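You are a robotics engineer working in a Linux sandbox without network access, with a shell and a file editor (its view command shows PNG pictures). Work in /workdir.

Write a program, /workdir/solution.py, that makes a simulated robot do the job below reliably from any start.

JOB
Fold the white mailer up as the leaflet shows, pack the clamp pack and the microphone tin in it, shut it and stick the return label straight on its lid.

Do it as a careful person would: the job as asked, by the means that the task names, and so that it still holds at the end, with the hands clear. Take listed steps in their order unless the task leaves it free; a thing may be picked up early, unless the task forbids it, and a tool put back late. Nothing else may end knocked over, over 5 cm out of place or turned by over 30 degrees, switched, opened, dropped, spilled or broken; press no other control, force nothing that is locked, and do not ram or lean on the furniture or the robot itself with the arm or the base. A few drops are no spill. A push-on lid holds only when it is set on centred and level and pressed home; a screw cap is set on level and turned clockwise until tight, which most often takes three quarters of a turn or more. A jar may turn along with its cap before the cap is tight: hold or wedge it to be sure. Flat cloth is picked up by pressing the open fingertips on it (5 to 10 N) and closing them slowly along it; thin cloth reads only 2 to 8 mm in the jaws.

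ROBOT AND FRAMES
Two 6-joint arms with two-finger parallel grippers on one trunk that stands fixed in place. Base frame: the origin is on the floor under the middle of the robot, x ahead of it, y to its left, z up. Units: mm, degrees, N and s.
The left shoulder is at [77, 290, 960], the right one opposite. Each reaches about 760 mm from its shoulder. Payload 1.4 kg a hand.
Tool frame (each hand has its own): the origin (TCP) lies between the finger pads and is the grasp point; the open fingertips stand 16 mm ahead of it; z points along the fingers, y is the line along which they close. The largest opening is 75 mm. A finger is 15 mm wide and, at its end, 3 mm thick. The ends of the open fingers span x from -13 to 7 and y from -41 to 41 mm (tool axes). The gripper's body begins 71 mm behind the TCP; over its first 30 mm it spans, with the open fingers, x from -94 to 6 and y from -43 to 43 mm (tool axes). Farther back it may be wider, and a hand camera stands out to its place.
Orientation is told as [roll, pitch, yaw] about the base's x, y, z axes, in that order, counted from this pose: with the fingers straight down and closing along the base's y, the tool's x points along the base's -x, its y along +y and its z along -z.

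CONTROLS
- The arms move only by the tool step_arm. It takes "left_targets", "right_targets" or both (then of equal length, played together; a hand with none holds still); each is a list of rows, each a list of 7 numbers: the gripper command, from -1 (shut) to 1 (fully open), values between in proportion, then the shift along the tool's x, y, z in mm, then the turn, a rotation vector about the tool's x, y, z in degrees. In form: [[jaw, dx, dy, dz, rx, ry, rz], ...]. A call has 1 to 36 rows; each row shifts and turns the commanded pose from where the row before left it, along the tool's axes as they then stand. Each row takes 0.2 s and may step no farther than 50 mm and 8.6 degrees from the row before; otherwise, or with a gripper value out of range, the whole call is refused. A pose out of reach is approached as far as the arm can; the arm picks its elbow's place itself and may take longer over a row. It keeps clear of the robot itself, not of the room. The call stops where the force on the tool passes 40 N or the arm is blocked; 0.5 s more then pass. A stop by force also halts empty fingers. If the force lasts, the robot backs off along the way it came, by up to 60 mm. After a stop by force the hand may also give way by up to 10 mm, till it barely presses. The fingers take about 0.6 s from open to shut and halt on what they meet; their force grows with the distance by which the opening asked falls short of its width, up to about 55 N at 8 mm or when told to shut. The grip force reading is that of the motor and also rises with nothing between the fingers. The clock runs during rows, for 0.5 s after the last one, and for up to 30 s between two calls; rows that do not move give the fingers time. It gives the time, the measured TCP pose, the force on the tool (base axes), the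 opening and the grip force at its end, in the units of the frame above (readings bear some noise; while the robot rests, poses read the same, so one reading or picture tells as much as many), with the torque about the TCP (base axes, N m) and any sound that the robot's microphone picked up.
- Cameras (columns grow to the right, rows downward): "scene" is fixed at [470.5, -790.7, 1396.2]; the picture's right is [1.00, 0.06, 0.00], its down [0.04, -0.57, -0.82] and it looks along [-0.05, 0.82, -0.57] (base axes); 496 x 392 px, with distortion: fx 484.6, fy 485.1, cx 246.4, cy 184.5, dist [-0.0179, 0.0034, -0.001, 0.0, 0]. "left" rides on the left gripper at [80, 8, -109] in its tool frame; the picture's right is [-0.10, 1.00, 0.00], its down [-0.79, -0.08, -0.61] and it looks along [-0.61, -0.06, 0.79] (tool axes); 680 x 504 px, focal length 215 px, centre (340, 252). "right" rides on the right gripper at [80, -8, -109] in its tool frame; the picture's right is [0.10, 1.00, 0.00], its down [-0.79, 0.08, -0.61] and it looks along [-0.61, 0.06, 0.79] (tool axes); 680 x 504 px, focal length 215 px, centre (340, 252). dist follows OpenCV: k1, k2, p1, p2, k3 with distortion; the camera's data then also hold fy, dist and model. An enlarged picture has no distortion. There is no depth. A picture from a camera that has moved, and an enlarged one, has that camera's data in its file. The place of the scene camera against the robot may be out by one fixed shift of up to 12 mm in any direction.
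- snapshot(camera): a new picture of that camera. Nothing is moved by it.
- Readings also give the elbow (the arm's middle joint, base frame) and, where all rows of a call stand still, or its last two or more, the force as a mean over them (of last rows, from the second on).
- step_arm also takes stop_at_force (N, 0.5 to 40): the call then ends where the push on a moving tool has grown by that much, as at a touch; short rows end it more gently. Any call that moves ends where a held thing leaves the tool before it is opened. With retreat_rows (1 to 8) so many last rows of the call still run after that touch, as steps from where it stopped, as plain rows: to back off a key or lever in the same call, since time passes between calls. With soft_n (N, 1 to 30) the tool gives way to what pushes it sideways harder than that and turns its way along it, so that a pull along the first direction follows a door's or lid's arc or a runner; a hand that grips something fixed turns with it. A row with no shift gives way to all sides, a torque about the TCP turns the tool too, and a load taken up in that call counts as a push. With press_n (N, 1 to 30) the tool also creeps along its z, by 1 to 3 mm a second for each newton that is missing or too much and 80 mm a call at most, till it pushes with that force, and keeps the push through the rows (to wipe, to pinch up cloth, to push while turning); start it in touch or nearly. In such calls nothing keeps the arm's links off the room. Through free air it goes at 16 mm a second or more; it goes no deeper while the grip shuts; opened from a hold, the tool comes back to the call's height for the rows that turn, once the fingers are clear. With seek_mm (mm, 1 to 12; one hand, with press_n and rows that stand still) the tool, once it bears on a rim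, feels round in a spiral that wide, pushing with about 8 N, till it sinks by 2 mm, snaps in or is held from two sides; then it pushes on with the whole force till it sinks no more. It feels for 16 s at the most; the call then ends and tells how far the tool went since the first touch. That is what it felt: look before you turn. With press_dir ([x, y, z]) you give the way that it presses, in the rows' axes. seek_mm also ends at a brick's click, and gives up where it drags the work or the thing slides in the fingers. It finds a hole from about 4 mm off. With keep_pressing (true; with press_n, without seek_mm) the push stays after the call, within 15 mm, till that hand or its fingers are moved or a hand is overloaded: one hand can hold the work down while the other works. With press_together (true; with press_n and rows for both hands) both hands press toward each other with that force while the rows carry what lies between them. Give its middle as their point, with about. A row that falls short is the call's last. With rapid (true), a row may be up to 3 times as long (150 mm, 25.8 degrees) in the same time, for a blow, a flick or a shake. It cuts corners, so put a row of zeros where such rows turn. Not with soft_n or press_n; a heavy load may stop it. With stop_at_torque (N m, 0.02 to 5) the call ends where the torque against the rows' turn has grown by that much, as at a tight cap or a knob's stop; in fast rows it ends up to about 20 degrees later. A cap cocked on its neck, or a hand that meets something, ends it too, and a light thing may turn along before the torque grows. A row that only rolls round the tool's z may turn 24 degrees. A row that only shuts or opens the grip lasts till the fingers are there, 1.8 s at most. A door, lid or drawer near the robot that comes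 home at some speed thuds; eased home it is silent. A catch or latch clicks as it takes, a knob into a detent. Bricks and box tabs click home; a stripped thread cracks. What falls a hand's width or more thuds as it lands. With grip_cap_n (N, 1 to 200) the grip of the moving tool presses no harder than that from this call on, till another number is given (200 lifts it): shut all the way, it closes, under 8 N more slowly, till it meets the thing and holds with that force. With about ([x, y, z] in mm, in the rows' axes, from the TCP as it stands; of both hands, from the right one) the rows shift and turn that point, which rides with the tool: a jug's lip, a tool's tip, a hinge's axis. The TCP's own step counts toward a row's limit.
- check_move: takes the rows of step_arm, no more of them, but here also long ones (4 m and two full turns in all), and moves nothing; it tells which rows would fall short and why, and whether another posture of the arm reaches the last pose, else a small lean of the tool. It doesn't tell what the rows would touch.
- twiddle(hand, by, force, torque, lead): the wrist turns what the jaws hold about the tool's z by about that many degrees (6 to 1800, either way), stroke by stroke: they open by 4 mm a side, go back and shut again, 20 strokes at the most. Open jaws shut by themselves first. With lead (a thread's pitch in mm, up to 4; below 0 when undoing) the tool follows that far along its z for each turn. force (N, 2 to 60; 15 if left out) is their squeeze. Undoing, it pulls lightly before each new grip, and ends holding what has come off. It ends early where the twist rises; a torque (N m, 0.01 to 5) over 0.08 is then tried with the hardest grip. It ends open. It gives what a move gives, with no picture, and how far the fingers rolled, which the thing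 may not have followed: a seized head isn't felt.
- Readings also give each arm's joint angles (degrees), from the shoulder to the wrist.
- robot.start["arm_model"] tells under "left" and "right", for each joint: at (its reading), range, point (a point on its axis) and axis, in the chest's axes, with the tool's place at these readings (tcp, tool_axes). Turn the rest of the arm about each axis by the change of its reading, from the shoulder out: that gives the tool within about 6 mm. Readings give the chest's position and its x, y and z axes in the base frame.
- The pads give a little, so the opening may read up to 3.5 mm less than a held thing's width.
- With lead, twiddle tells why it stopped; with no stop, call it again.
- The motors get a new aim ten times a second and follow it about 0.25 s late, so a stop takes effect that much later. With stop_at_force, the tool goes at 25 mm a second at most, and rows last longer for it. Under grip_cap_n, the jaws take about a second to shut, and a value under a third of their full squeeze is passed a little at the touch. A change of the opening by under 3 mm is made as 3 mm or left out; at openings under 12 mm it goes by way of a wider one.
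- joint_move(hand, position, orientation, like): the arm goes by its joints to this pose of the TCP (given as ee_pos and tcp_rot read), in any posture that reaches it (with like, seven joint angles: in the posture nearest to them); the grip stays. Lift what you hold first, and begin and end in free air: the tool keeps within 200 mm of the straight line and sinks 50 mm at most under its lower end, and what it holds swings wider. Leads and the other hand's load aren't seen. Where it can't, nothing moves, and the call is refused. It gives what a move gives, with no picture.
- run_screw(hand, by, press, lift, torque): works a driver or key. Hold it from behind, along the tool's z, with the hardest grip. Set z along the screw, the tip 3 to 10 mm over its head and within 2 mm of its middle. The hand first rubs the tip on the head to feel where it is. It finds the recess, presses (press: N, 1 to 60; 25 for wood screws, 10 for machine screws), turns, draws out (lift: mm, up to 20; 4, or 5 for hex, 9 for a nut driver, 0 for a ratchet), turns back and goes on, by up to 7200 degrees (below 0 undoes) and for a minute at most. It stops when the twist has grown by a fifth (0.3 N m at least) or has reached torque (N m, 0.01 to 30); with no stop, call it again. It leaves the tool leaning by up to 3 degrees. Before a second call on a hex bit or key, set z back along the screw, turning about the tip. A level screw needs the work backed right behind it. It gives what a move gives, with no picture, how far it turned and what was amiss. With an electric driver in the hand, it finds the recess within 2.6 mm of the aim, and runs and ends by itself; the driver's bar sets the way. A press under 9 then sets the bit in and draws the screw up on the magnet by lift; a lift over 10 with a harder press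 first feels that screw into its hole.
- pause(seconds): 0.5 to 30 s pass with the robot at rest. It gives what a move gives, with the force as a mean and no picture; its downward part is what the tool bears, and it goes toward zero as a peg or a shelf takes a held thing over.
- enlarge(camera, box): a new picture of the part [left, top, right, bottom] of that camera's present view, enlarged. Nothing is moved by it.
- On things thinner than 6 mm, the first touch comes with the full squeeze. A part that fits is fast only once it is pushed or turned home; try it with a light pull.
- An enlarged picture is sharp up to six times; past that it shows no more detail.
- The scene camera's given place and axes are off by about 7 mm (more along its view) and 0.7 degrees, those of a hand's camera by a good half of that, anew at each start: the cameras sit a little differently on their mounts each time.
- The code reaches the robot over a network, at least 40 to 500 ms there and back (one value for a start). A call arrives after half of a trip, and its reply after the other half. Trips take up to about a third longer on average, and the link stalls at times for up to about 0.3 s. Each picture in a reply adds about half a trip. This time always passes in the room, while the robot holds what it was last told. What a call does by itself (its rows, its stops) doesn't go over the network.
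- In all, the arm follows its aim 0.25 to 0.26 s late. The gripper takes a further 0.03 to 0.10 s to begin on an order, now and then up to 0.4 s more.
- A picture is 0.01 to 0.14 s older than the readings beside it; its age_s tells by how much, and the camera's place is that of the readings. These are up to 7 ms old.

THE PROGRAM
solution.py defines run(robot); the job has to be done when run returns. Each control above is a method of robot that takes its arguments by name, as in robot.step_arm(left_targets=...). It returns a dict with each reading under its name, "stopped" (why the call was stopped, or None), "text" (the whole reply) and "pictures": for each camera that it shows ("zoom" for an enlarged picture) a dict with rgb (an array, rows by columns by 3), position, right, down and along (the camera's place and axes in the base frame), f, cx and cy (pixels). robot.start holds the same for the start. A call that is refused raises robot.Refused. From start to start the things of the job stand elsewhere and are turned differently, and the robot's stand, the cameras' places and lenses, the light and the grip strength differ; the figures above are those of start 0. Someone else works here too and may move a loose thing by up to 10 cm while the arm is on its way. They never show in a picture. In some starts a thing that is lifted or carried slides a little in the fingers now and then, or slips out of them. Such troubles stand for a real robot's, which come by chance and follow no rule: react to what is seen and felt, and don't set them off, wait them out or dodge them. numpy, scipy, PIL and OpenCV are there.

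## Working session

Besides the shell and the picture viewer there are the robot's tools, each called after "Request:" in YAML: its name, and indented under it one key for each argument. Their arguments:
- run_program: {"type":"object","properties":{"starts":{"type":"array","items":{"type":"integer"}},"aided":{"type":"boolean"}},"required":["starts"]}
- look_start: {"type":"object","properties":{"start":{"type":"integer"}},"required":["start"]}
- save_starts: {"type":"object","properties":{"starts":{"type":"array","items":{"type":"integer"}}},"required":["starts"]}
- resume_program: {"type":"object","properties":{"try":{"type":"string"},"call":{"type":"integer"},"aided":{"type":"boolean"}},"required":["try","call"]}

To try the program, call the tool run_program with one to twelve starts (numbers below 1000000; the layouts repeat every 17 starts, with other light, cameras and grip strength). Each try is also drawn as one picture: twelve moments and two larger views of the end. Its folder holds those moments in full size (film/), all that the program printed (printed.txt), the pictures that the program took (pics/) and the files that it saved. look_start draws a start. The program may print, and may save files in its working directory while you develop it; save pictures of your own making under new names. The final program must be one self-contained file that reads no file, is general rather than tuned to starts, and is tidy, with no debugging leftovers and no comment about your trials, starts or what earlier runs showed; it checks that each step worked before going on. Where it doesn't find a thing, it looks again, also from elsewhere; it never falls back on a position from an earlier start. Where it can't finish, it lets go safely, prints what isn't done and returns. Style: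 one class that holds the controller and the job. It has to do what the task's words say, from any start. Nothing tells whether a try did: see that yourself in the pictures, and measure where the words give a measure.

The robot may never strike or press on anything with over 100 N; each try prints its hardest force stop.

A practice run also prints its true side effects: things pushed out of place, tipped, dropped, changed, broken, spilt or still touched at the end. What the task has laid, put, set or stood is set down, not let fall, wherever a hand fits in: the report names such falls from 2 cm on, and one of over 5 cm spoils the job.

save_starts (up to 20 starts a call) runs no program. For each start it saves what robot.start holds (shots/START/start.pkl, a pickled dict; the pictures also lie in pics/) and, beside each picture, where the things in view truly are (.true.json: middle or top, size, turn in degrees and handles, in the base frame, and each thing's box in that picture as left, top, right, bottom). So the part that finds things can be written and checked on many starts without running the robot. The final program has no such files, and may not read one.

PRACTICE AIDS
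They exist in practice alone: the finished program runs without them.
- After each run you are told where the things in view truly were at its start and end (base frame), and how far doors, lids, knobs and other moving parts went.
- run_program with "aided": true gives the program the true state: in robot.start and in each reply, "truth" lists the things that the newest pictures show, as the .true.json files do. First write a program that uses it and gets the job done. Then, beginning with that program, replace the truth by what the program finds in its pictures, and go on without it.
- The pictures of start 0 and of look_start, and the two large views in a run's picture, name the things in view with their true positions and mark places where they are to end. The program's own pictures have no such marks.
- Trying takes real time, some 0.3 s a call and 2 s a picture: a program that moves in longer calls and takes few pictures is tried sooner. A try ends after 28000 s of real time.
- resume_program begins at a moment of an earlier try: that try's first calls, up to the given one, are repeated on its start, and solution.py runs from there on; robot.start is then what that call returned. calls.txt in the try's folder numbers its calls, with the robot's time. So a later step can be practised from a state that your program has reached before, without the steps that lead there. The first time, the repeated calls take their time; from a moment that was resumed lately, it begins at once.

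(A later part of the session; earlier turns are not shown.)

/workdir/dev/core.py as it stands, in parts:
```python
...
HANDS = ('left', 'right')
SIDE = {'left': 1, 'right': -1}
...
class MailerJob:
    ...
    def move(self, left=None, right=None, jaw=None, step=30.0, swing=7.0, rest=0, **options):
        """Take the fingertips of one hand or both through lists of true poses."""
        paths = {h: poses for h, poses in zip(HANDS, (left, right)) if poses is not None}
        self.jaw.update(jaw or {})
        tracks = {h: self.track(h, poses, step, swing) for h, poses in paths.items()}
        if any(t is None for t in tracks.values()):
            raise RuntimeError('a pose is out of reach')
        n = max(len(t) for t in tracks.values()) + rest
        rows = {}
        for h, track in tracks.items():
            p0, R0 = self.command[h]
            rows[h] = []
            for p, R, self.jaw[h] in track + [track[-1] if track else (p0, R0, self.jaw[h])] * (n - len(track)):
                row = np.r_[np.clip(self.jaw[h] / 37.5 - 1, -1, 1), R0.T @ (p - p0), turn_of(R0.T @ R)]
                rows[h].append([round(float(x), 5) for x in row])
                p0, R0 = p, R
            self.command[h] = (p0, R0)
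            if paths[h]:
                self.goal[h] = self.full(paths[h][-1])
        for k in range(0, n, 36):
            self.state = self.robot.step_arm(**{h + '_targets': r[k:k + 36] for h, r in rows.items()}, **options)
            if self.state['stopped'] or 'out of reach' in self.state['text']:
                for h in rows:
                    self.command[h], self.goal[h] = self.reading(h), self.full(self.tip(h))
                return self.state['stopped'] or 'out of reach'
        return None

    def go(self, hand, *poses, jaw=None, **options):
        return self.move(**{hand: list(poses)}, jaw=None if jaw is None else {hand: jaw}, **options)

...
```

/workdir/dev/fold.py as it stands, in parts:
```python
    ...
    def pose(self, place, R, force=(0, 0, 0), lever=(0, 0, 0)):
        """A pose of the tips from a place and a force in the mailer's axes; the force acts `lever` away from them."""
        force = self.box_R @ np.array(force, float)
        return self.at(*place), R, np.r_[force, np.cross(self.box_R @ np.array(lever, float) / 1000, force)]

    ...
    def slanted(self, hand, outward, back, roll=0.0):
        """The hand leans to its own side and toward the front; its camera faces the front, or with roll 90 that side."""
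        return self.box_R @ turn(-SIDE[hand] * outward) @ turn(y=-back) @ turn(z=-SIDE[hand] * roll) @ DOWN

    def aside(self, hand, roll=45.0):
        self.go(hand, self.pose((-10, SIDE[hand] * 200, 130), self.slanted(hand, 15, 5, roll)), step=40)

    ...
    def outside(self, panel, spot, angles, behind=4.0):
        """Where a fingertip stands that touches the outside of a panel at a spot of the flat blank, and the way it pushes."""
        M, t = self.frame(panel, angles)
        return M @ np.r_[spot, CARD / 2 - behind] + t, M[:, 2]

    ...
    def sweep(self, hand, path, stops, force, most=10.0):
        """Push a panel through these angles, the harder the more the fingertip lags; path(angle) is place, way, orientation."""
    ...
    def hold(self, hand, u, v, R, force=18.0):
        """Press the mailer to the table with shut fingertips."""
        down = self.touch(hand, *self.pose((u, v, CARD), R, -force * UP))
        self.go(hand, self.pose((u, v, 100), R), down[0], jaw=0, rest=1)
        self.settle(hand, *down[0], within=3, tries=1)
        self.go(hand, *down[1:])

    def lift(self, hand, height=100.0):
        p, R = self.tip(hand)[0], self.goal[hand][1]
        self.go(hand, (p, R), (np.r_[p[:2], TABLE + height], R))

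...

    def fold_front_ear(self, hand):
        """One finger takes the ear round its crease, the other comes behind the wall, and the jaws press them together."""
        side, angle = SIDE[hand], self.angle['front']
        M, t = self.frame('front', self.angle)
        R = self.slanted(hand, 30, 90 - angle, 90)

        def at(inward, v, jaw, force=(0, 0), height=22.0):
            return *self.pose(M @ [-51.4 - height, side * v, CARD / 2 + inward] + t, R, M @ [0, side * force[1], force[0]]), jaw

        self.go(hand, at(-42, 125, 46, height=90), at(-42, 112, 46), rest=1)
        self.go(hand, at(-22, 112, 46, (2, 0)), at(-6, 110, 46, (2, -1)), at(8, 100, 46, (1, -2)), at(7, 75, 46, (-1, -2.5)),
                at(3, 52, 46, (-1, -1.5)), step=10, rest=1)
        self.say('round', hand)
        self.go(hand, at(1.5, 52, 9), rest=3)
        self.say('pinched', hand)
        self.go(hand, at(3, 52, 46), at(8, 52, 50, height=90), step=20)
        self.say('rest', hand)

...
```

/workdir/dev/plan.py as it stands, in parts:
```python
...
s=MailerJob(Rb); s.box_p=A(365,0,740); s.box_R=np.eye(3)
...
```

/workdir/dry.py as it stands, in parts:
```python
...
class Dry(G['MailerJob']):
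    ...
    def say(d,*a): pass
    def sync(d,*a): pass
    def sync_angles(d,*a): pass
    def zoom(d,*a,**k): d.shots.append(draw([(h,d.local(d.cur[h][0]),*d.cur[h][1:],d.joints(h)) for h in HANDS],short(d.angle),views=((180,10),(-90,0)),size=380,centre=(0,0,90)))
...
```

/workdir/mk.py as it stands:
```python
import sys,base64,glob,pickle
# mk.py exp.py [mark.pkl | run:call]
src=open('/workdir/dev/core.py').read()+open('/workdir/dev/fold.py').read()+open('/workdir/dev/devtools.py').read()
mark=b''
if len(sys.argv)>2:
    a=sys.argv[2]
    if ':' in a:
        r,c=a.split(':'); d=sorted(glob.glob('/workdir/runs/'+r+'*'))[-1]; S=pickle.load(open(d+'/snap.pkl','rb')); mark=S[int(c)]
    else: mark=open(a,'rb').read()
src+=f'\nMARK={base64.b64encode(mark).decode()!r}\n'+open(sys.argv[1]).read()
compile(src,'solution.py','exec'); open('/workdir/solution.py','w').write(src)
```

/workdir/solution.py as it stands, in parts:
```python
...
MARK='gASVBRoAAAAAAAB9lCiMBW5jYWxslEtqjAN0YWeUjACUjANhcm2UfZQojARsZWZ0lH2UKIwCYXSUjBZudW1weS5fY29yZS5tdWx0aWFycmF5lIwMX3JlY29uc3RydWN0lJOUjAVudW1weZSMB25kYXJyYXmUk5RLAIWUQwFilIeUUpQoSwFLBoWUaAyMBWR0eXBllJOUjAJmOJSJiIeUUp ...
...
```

View /workdir/tmp/a.jpg

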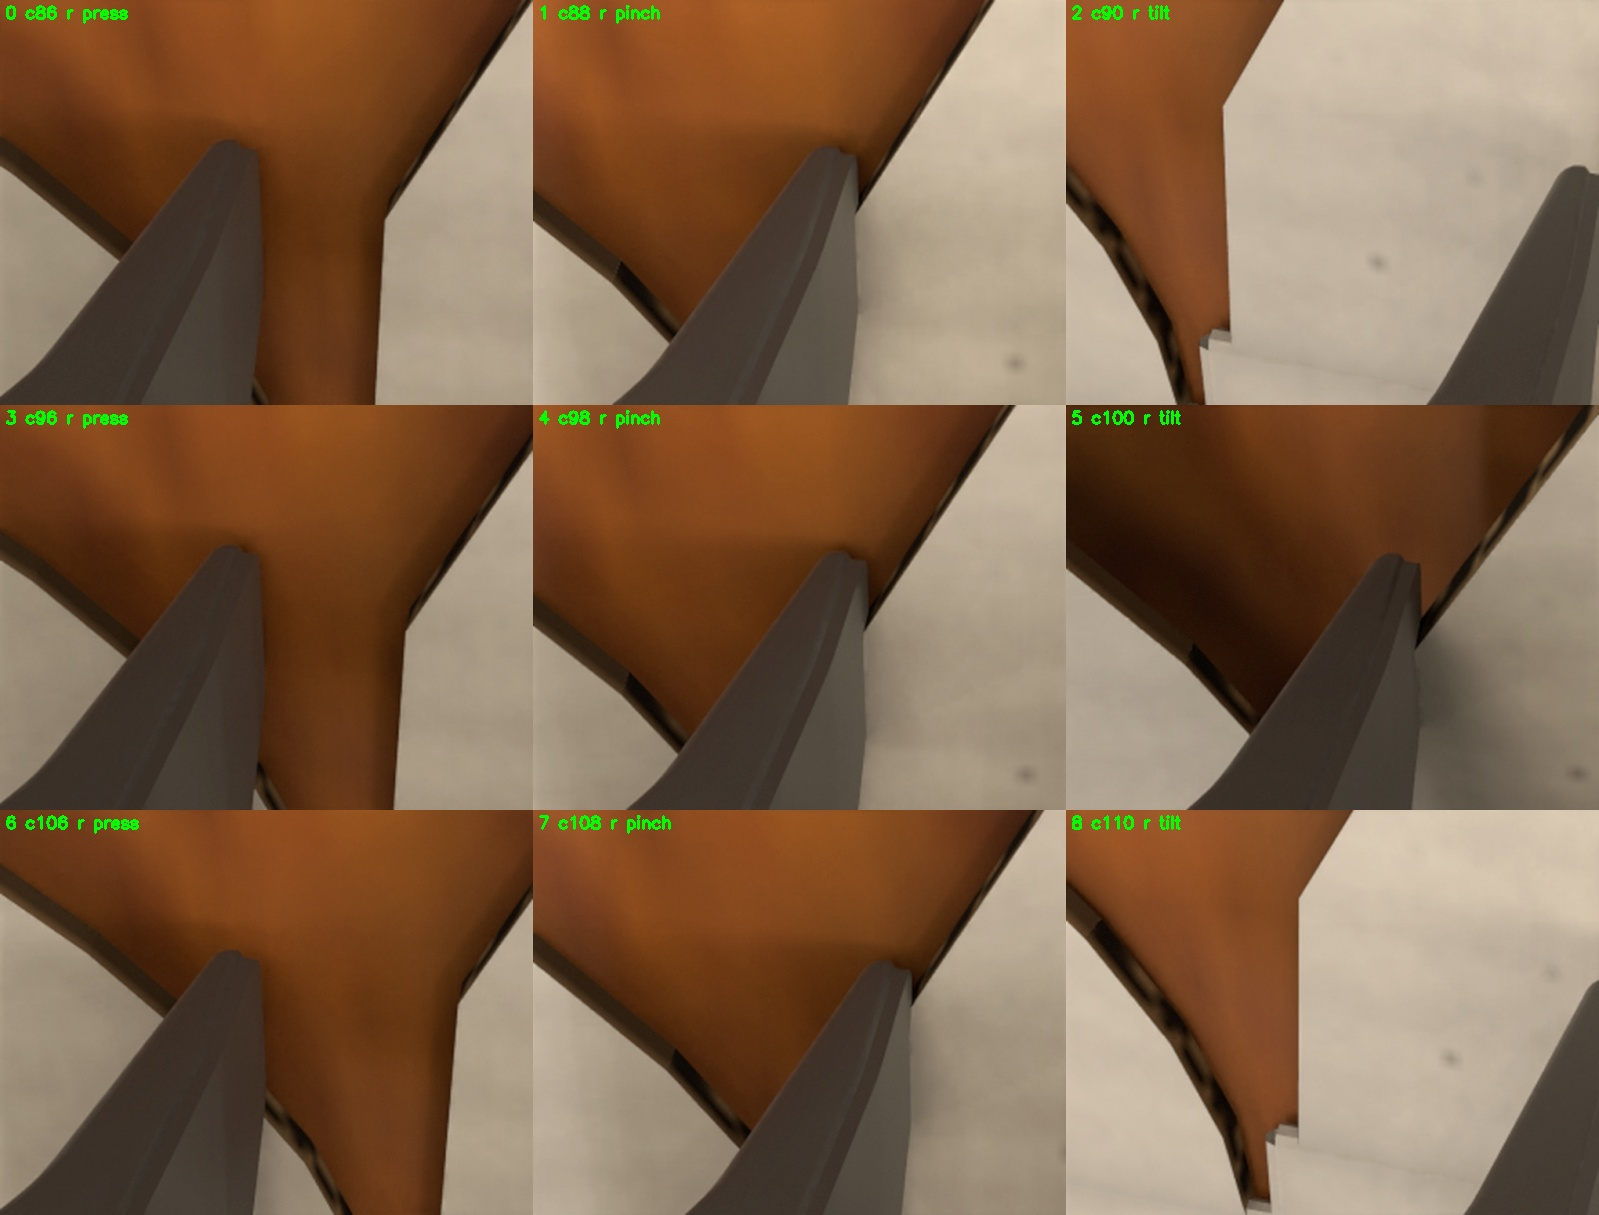

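```bash
cd /workdir
python3 - <<'E'
t=open('/workdir/dev/fold.py').read()
a=t.index('    def fold_front_ear')
t=t[:a]+'''    def fold_ear(self, hand, end, top=162):
        side, panel = SIDE[hand], '%s %s ear' % (hand, end)

        def ear(angle, behind=5.0):
            if end == 'front':
                R = self.slanted(hand, 36, np.interp(angle, [0, 60, 160], [12, 8, -18]), np.interp(angle, [0, 100], [85, 0]))
            else:
                R = self.slanted(hand, 52 - angle / 12, 5 + angle / 6, angle / 4)
            return *self.outside(panel, (80 if end == 'back' else -78, side * 114), {**self.angle, panel: angle}, behind), R

        p, _, R = ear(-10, 14)
        self.go(hand, self.pose(p + [0, side * 45, 60], R), self.pose(p + [0, side * 30, 8], R), self.pose(p, R), jaw=0)
        self.sweep(hand, ear, [-10, 60, 120, top], 2, 5)
        p, way, R = ear(top)
        self.go(hand, self.pose(p, R), self.pose(p - 12 * way, R), self.pose(p - 15 * way + [0, 0, 70], R))
        self.say('rest', hand)
'''
open('/workdir/dev/fold.py','w').write(t)
t=open('/workdir/dev/core.py').read()
t=t.replace("""                for h in rows:
                    self.command[h], self.goal[h]""","""                for h in HANDS if self.state['stopped'] else rows:
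                    self.command[h], self.goal[h]""")
open('/workdir/dev/core.py','w').write(t)
E
cat > dev/e20.py <<'E'
def experiment(s):
    s.angle={'back':48,'front':80}; s.sync_angles()
    if not MARK: s.hold('left', 22, 35, s.slanted('left', 33, 0, 90), 26)
    s.aside('right',60); s.fold_ear('right','front'); s.angle['right front ear']=95; s.aside('right',20); s.sync_angles()
    s.fold_ear('right','back'); s.angle['right back ear']=90
    s.zoom(s.at(0,-40,30),130,'ears')
    s.lift('left'); s.aside('left',60); s.sync(); s.sync_angles()
    s.hold('right', 15, -26, s.slanted('right', 33, 0, 90), 22)
    s.fold_ear('left','front'); s.angle['left front ear']=95; s.aside('left',20); s.sync_angles()
    s.fold_ear('left','back'); s.angle['left back ear']=90
    s.zoom(s.at(0,0,30),160,'ears')
E
python3 dry.py dev/e20.py 383 10 -5;  python3 mk.py dev/e20.py 032:121
```

```text
1 __init__:14 ljoint=13
2 __init__:14 rjoint=11
9 fold_ear sweep:434 rbody:RBe=8
20 hold:448 rbody:RBe=8
24 fold_ear sweep:434 lbody:LBe=8
calls 31
```

```bash
cd /workdir; ls; wc -l dev/*.py
```

```text
dev
dry.py
mk.py
out.sh
pics
runs
shots
show.py
solution.py
start0
tmp
   76 dev/base.py
   17 dev/common.py
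  388 dev/core.py
   85 dev/devtools.py
   15 dev/e1.py
   21 dev/e10.py
   33 dev/e11.py
   36 dev/e12.py
   19 dev/e13.py
   11 dev/e14.py
   23 dev/e15.py
    7 dev/e16.py
   22 dev/e17.py
   10 dev/e18.py
   36 dev/e19.py
   27 dev/e2.py
   11 dev/e20.py
   29 dev/e3.py
   12 dev/e4.py
   20 dev/e5.py
   33 dev/e6.py
   17 dev/e7.py
   20 dev/e8.py
   20 dev/e9.py
   68 dev/flat.py
  178 dev/fold.py
   44 dev/kin.py
  125 dev/plan.py
 1403 total
```

```bash
cd /workdir; cat dev/core.py
```

```text
import numpy as np
import cv2
from scipy.optimize import least_squares
from scipy.spatial.transform import Rotation

HANDS = ('left', 'right')
SIDE = {'left': 1, 'right': -1}
JOINTS = [0, 1, 3, 4, 5, 6]
DOWN = np.diag([-1.0, 1.0, -1.0])
TIP = np.array([1.0, 0.0, 16.0])
STIFFNESS = np.array([80.0, 80.0, 80.0, 10.0, 10.0, 10.0])
TABLE = 740.0
CARD = 3.0
OPEN = 75.0
HALF_OUTLINE = [(260.3, 0), (260.3, 46), (258.8, 53.5), (254, 61.2), (246.5, 66.1), (239, 67.6), (210, 67.6), (209.5, 73.1),
                (202.5, 73.2), (185.5, 120.4), (154.2, 120.4), (141.4, 112.6), (130.8, 104.6), (122.1, 96.1), (116, 87.3),
                (113, 80.2), (107, 81.3), (105.6, 102.7), (91.3, 127.6), (59.2, 127.7), (55, 123.6), (53.3, 123.6), (53.3, 141.4),
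                (49.1, 141.8), (45.9, 202.5), (10.3, 202.5), (7.8, 205.6), (-7.8, 205.6), (-10.3, 202.5), (-45.9, 202.5),
                (-49.1, 141.8), (-53.3, 141.4), (-53.3, 123.6), (-55, 123.6), (-59.2, 127.7), (-91.3, 127.6), (-105.6, 102.7),
                (-107, 81.3), (-109, 80.8), (-109, 11), (-103.4, 9.4), (-99.4, 5.4), (-98, 0)]
OUTLINE = np.array(HALF_OUTLINE + [(u, -v) for u, v in HALF_OUTLINE[-2:0:-1]])

UP = np.array([0.0, 0.0, 1.0])

# The panels of the blank, lying flat: u runs from the front wall to the lid and v to the left.
# name: (the panel that it hangs on, a point of its crease, the way it extends from there, its outline)
PANELS = {
    'base': (None, (0, 0), (0, 0), [(51.4, 83.3), (-51.4, 83.3), (-51.4, -83.3), (51.4, -83.3)]),
    'front': ('base', (-51.4, 0), (-1, 0), [(-51.4, 80.8), (-109, 80.8), (-109, -80.8), (-51.4, -80.8)]),
    'back': ('base', (51.4, 0), (1, 0), [(108.6, 80.8), (51.4, 80.8), (51.4, -80.8), (108.6, -80.8)]),
    'lid': ('back', (108.6, 0), (1, 0), [(208.5, 73.1), (108.6, 73.1), (108.6, -73.1), (208.5, -73.1)]),
    'flap': ('lid', (208.5, 0), (1, 0), [(260.3, 46), (254, 61.2), (239, 67.6), (208.5, 67.6), (208.5, -67.6), (239, -67.6),
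                                         (254, -61.2), (260.3, -46)])}
for hand, side in SIDE.items():
    for name, parent, crease, outline in (
            ('front ear', 'front', 80, [(-55, 80), (-55, 124), (-59.2, 127.7), (-91.3, 127.6), (-105.6, 102.7), (-107, 80)]),
            ('back ear', 'back', 80, [(107, 80), (105.6, 102.7), (91.3, 127.6), (59.2, 127.7), (55, 124), (55, 80)]),
            ('outer', 'base', 83.3, [(53.3, 83.3), (53.3, 140.3), (-53.3, 140.3), (-53.3, 83.3)]),
            ('top', hand + ' outer', 140.3, [(49.1, 140.3), (49.1, 147.1), (-49.1, 147.1), (-49.1, 140.3)]),
            ('inner', hand + ' top', 147.1, [(49, 147.1), (45.9, 202.5), (-45.9, 202.5), (-49, 147.1)]),
            ('wing', 'lid', 71.7, [(203, 71.7), (185.5, 120.4), (154.2, 120.4), (130.8, 104.6), (116, 87.3), (110, 71.7)])):
        PANELS[hand + ' ' + name] = (parent, (0, side * crease), (0, side), [(u, side * v) for u, v in outline][::side])


def turn(x=0.0, y=0.0, z=0.0):
    """The rotation matrix of a rotation vector in degrees."""
    return Rotation.from_rotvec([x, y, z], degrees=True).as_matrix()


def turn_of(R):
    """The rotation vector, in degrees, of a rotation matrix."""
    return Rotation.from_matrix(R).as_rotvec(degrees=True)


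def unit(v):
    return np.asarray(v, float) / np.linalg.norm(v)


class MailerJob:
    def __init__(self, robot):
        self.robot = robot
        self.state = robot.start
        self.arm = {h: self.read_arm(h) for h in HANDS}
        self.offset = {h: np.zeros(6) for h in HANDS}
        self.command = {h: self.reading(h) for h in HANDS}
        self.goal = {h: self.full(self.tip(h)) for h in HANDS}
        self.jaw = {h: self.state[h + '_grip_width'] for h in HANDS}
        self.mount = {}
        for h in HANDS:
            p, R = self.reading(h)
            cp, cR = self.given_camera(self.state['pictures'][h])
            self.mount[h] = (R.T @ (cp - p), R.T @ cR)
        self.box_p, self.box_R = np.zeros(3), np.eye(3)

    # ---------------------------------------------------------------- kinematics

    def read_arm(self, hand):
        model = self.state['arm_model'][hand]
        chest = np.array(self.state['chest position'])
        axis = np.array([unit(a) for a in np.array(model['axis'])[JOINTS]])
        low, high = np.array(model['range'])[JOINTS].T
        return dict(at=np.array(model['at'])[JOINTS], low=low, high=high, axis=axis,
                    point=np.array(model['point'])[JOINTS] + chest,
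                    cross=np.array([np.cross(np.eye(3), a) for a in axis]), tcp=np.array(model['tcp']) + chest,
                    tool=Rotation.from_matrix(np.array(model['tool_axes']).T).as_matrix())

    def chain(self, hand, q):
        """The TCP's pose and the joints' points and axes at these joint angles."""
        arm = self.arm[hand]
        R, t = np.eye(3), np.zeros(3)
        points, axes = [], []
        for K, a, p, d in zip(arm['cross'], arm['axis'], arm['point'], np.radians(q - arm['at'])):
            points.append(R @ p + t)
            axes.append(R @ a)
            M = np.eye(3) + np.sin(d) * K + (1 - np.cos(d)) * K @ K
            t = t + R @ (p - M @ p)
            R = R @ M
        return R @ arm['tcp'] + t, R @ arm['tool'], np.array(points), np.array(axes)

    def solve(self, hand, p, R, q):
        """Joint angles near q for a TCP pose, and by how many mm the pose is missed."""
        arm = self.arm[hand]
        for _ in range(60):
            pq, Rq, points, axes = self.chain(hand, q)
            e = np.r_[p - pq, 150 * np.radians(turn_of(R @ Rq.T))]
            miss = np.linalg.norm(e)
            if miss < 0.05:
                break
            J = np.hstack([np.cross(axes, pq - points), 150 * axes]).T
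            dq = np.degrees(J.T @ np.linalg.solve(J @ J.T + (20 + miss) * np.eye(6), e))
            new = np.clip(q + dq * min(1, 25 / np.abs(dq).max()), arm['low'], arm['high'])
            if np.abs(new - q).max() < 0.005:
                break
            q = new
        return q, miss

    def margin(self, hand, q):
        return min((q - self.arm[hand]['low']).min(), (self.arm[hand]['high'] - q).min())

    def joints(self, hand):
        return np.array(self.state[hand + '_joint angles'])[JOINTS]

    def reading(self, hand):
        R = Rotation.from_euler('xyz', self.state[hand + '_tcp_rot'], degrees=True).as_matrix() @ DOWN
        return np.array(self.state[hand + '_ee_pos']), R

    def corrected(self, hand, p, R, q, offset):
        """The true TCP pose that belongs to a pose and joint angles as they are read."""
        p0, R0 = self.chain(hand, q)[:2]
        p1, R1 = self.chain(hand, q + offset)[:2]
        return p + p1 - p0, R1 @ R0.T @ R

    def tip(self, hand):
        """The true pose of the point between the fingertips."""
        p, R = self.corrected(hand, *self.reading(hand), self.joints(hand), self.offset[hand])
        return p + R @ TIP, R

    # ---------------------------------------------------------------- motion

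    def track(self, hand, poses, step, swing):
        """The TCP commands, row by row, that take the fingertips through these true poses, or None.

        A pose is a place and an orientation; the force and torque that the tips are to exert and the opening may follow.
        """
        p0, R0, W0 = self.goal[hand]
        jaw0 = self.jaw[hand]
        q = self.joints(hand) + self.offset[hand]
        out = []
        for pose in poses:
            p1, R1, W1 = self.full(pose)
            jaw1 = pose[3] if len(pose) > 3 else jaw0
            w = turn_of(R0.T @ R1)
            rows = np.linalg.norm(w) / swing + np.linalg.norm(W1 - W0) / 5
            n = max(1, int(np.ceil(max(rows, np.linalg.norm(p1 - p0) / step))))
            for s in np.arange(1, n + 1) / n:
                p, R, W = p0 + s * (p1 - p0), R0 @ turn(*(s * w)), W0 + s * (W1 - W0)
                q, miss = self.solve(hand, p - R @ TIP, R, q)
                points, axes = self.chain(hand, q)[2:]
                torques = np.cross(axes, (p - points) / 1000) @ W[:3] + axes @ W[3:]
                aim = q - self.offset[hand] + np.degrees(torques / STIFFNESS)
                if miss > 1.0 or self.margin(hand, aim) < 1.0:
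                    return None
                out.append((*self.chain(hand, aim)[:2], jaw0 + s * (jaw1 - jaw0)))
            p0, R0, W0, jaw0 = p1, R1, W1, jaw1
        return out

    @staticmethod
    def full(pose):
        load = pose[2] if len(pose) > 2 else []
        return np.array(pose[0], float), pose[1], np.r_[load, np.zeros(6 - len(load))]

    def move(self, left=None, right=None, jaw=None, step=30.0, swing=7.0, rest=0, **options):
        """Take the fingertips of one hand or both through lists of true poses."""
        paths = {h: poses for h, poses in zip(HANDS, (left, right)) if poses is not None}
        self.jaw.update(jaw or {})
        tracks = {h: self.track(h, poses, step, swing) for h, poses in paths.items()}
        if any(t is None for t in tracks.values()):
            raise RuntimeError('a pose is out of reach')
        n = max(len(t) for t in tracks.values()) + rest
        rows = {}
        for h, track in tracks.items():
            p0, R0 = self.command[h]
            rows[h] = []
            for p, R, self.jaw[h] in track + [track[-1] if track else (p0, R0, self.jaw[h])] * (n - len(track)):
                row = np.r_[np.clip(self.jaw[h] / 37.5 - 1, -1, 1), R0.T @ (p - p0), turn_of(R0.T @ R)]
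                rows[h].append([round(float(x), 5) for x in row])
                p0, R0 = p, R
            self.command[h] = (p0, R0)
            if paths[h]:
                self.goal[h] = self.full(paths[h][-1])
        for k in range(0, n, 36):
            self.state = self.robot.step_arm(**{h + '_targets': r[k:k + 36] for h, r in rows.items()}, **options)
            if self.state['stopped'] or 'out of reach' in self.state['text']:
                for h in HANDS if self.state['stopped'] else rows:
                    self.command[h], self.goal[h] = self.reading(h), self.full(self.tip(h))
                return self.state['stopped'] or 'out of reach'
        return None

    def go(self, hand, *poses, jaw=None, **options):
        return self.move(**{hand: list(poses)}, jaw=None if jaw is None else {hand: jaw}, **options)

    def settle(self, hand, p, R, within=1.0, tries=3):
        """Bring the fingertips to a pose in free air, making up for the joints' friction."""
        for _ in range(tries):
            error = p - self.tip(hand)[0]
            if np.linalg.norm(error) < within:
                break
            self.go(hand, (self.goal[hand][0] + error, R), rest=1)

    def touch(self, hand, p, R, load):
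        """The end of a path that comes gently onto a surface at p and then leans on it with this load."""
        load = self.full((p, R, load))[2]
        way = unit(load[:3])
        return ([(p - d * way, R) for d in (14, 9, 5, 2)] + [(p, R, load * 3 / np.linalg.norm(load[:3]))] * 3
                + [(p, R, load)])

    def force(self, hand):
        return np.array(self.state[hand + '_ft_force'])

    def at(self, u, v, z):
        """The place in the room of a point in the mailer's frame, z above the table."""
        return self.box_p + self.box_R @ np.array([u, v, z], float)

    def local(self, p):
        return self.box_R.T @ (p - self.box_p)

    # ---------------------------------------------------------------- cameras

    @staticmethod
    def given_camera(picture):
        axes = np.c_[picture['right'], picture['down'], picture['along']]
        return np.array(picture['position']), Rotation.from_matrix(axes).as_matrix()

    def camera(self, hand):
        p, R = self.tip(hand)
        return p + R @ (self.mount[hand][0] - TIP), R @ self.mount[hand][1]

    def look(self, camera, box=None):
        """A new picture, with the camera's pose as well as it is known."""
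        if box is None:
            reply = self.robot.snapshot(camera=camera)
        else:
            reply = self.robot.enlarge(camera=camera, box=[int(round(b)) for b in box])
        picture = dict(next(iter(reply['pictures'].values())))
        picture['p'], picture['R'] = self.given_camera(picture)
        if camera != 'scene':
            picture['p'], picture['R'] = self.camera(camera)
        self.on_look(camera, picture, reply)
        return picture

    @staticmethod
    def project(picture, points):
        X = (np.asarray(points, float) - picture['p']) @ picture['R']
        return np.array([picture['cx'], picture['cy']]) + picture['f'] * X[..., :2] / np.maximum(X[..., 2:], 1.0)

    @staticmethod
    def sample(image, uv):
        uv = (uv - 0.5).astype(np.float32)
        return cv2.remap(image, uv[..., 0], uv[..., 1], cv2.INTER_LINEAR, borderMode=cv2.BORDER_CONSTANT,
                         borderValue=(np.nan,) * 4)

    @staticmethod
    def rim_points(outline, step=6.0):
        """Points along a closed outline, with their outward normals."""
        points, normals = [], []
        for a, b in zip(outline, np.roll(outline, -1, 0)):
            length = np.linalg.norm(b - a)
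            if length >= 7:
                t = (b - a) / length
                n = max(1, int((length - 4) / step))
                for s in (np.arange(n) + 0.5) / n * (length - 4) + 2:
                    points.append(a + t * s)
                    normals.append([t[1], -t[0]])
        return np.array(points), np.array(normals)

    def fit_blank(self, picture, reaches=(30, 20, 12, 6, 4, 3, 3)):
        """The pose of the flat blank in the camera's axes, from its outline, and the number of points that fit."""
        R, t = picture['R'].T @ self.box_R, picture['R'].T @ (self.box_p - picture['p'])
        rgb = cv2.GaussianBlur(picture['rgb'].astype(np.float32), (0, 0), 0.7)
        rim, normal = self.rim_points(OUTLINE)
        outward = np.c_[normal, np.zeros(len(rim))]
        f, centre = picture['f'], np.array([picture['cx'], picture['cy']])

        def pixel(X):
            return centre + f * X[:, :2] / np.maximum(X[:, 2:], 1.0)

        for reach in reaches:
            facing = (((-R.T @ t)[:2] - rim) * normal).sum(1) > 0
            P = np.c_[rim, np.where(facing, 0.0, CARD)]
            X = P @ R.T + t
            uv = pixel(X)
            n = (pixel(X + np.cross([0, 0, 1], outward) @ R.T) - uv) @ np.array([[0, -1], [1, 0]])
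            n *= (np.sign(((pixel(X + outward @ R.T) - uv) * n).sum(1)) / (np.linalg.norm(n, axis=1) + 1e-9))[:, None]
            s = np.arange(-reach - 3, reach + 3.01, 0.5)
            strip = self.sample(rgb, uv[:, None] + s[None, :, None] * n[:, None])
            red, blue = strip[..., 0], strip[..., 2]
            fall = np.nan_to_num(blue[:, 4:-8] - blue[:, 8:-4])
            inside, outside = blue[:, :-12], blue[:, 12:]
            valid = (outside < 0.5 * inside) & (outside < 0.62 * red[:, 12:]) & (inside > 0.55 * red[:, :-12]) & (inside > 50)
            k = (fall * valid * np.exp(-0.5 * (s[6:-6] / reach) ** 2)).argmax(1)
            i = np.arange(len(k))
            good = (fall[i, k] * valid[i, k] > 15) & (X[:, 2] > 20) & (k > 0) & (k < fall.shape[1] - 1)
            if good.sum() < 20:
                return R, t, 0
            k = np.clip(k, 1, fall.shape[1] - 2)
            a, b, c = fall[i, k - 1], fall[i, k], fall[i, k + 1]
            shift = s[6:-6][k] + 0.5 * np.clip(0.5 * (a - c) / np.minimum(a - 2 * b + c, -1e-3), -1, 1)
            seen, n, P = (uv + n * shift[:, None])[good], n[good], P[good]
            for _ in range(6):
                X = P @ R.T + t
                r = ((seen - pixel(X)) * n).sum(1)
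                g = f * np.c_[n / X[:, 2:], -(n * X[:, :2]).sum(1) / X[:, 2] ** 2]
                J = np.c_[np.cross(X, g), g]
                w = 1 / (1 + (r / max(0.5, reach / 6)) ** 2)
                dx = np.linalg.solve(J.T @ (J * w[:, None]) + np.diag([1e3] * 3 + [1e-2] * 3), J.T @ (w * r))
                M = Rotation.from_rotvec(dx[:3]).as_matrix()
                R, t = M @ R, M @ t + dx[3:]
        return R, t, int((np.abs(r) < 1).sum())

    # ---------------------------------------------------------------- calibration

    def stance(self, hand, p, lean=0.0, side=0.0, roll=0.0):
        """An orientation whose fingers lean away from the shoulder by `lean` and point to the left by `side`."""
        away = p - self.arm[hand]['point'][0]
        return turn(z=np.degrees(np.arctan2(away[1], away[0]))) @ turn(side, -lean) @ turn(z=roll) @ DOWN

    def park(self, hand):
        return np.array([250.0, 330.0 * SIDE[hand], 985.0]), DOWN

    def calibrate(self):
        """Find the joints' offsets, the hand cameras' places and the blank's pose from views of the blank."""
        views = []
        for h in HANDS:
            s = SIDE[h]
            for u, v, z, lean, side, roll in ((-20, 90, 130, 5, 0, 20), (10, 20, 120, 25, -15, -70), (0, 40, 90, 15, 20, -85),
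                                              (0, 90, 100, 0, 0, 0), (30, 30, 130, 30, 0, 10), (30, 20, 90, 20, -15, 75),
                                              (20, 70, 110, 10, 15, 85), (0, 20, 80, 15, 0, 30)):
                p = self.box_p + [u, s * v, z]
                for more in (0, 8, 16):
                    R = self.stance(h, p, lean + more, s * side, s * roll)
                    if self.track(h, [(p, R)], 30, 7):
                        break
                else:
                    continue
                self.go(h, (p, R), jaw=0, rest=1)
                R_seen, t_seen, n = self.fit_blank(self.look(h))
                if n > 60:
                    views.append((h, *self.reading(h), self.joints(h), R_seen, t_seen))
            self.go(h, self.park(h), step=40)
        mount, box_p, box_R = dict(self.mount), self.box_p, self.box_R

        def apply(x):
            for h, y in zip(HANDS, (x[:12], x[12:24])):
                self.offset[h] = y[:6] + [0, 0, 0.7, -1.6, 0, 0]
                self.mount[h] = (mount[h][0] + y[6:9], turn(*y[9:]) @ mount[h][1])
            self.box_p, self.box_R = box_p + [x[24], x[25], 0], turn(z=x[26]) @ box_R

        def errors(x):
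            apply(x)
            out = [x * np.r_[np.tile([1.5] * 3 + [0.6] * 3 + [0.2] * 3 + [1.5] * 3, 2), 0.02, 0.02, 0.05]]
            for h, p, R, q, R_seen, t_seen in views:
                p, R = self.corrected(h, p, R, q, self.offset[h])
                cp, cR = p + R @ self.mount[h][0], R @ self.mount[h][1]
                M = self.box_R @ R_seen.T @ cR.T
                out.append(np.r_[self.box_p + M @ (p - cp - cR @ t_seen) - p, 3 * turn_of(M)])
            return np.concatenate(out)

        fit = least_squares(errors, np.zeros(27), loss='soft_l1', f_scale=2.0)
        apply(fit.x)
        print('calibrated on %d views to %.1f mm' % (len(views), np.std(fit.fun[27:])), fit.x)

    def facing(self, fingers, camera):
        """The orientation with the fingers along one direction and the camera toward another (mailer's axes)."""
        z = unit(fingers)
        x = unit(camera - (camera @ z) * z)
        return self.box_R @ np.c_[x, np.cross(z, x), z]

    def refit_blank(self, picture):
        R, t, n = self.fit_blank(picture)
        if n < 50:
            return False
        R, p = picture['R'] @ R, picture['p'] + picture['R'] @ t
        self.box_p, self.box_R = np.r_[p[:2], TABLE], turn(z=np.degrees(np.arctan2(R[1, 0], R[0, 0])))
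        return True

    def leaning(self, toward, lean, roll):
        """The hand leans toward a bearing in the mailer's frame; with no roll its camera is on top."""
        return self.box_R @ turn(z=toward) @ turn(y=lean) @ turn(z=roll) @ DOWN
```

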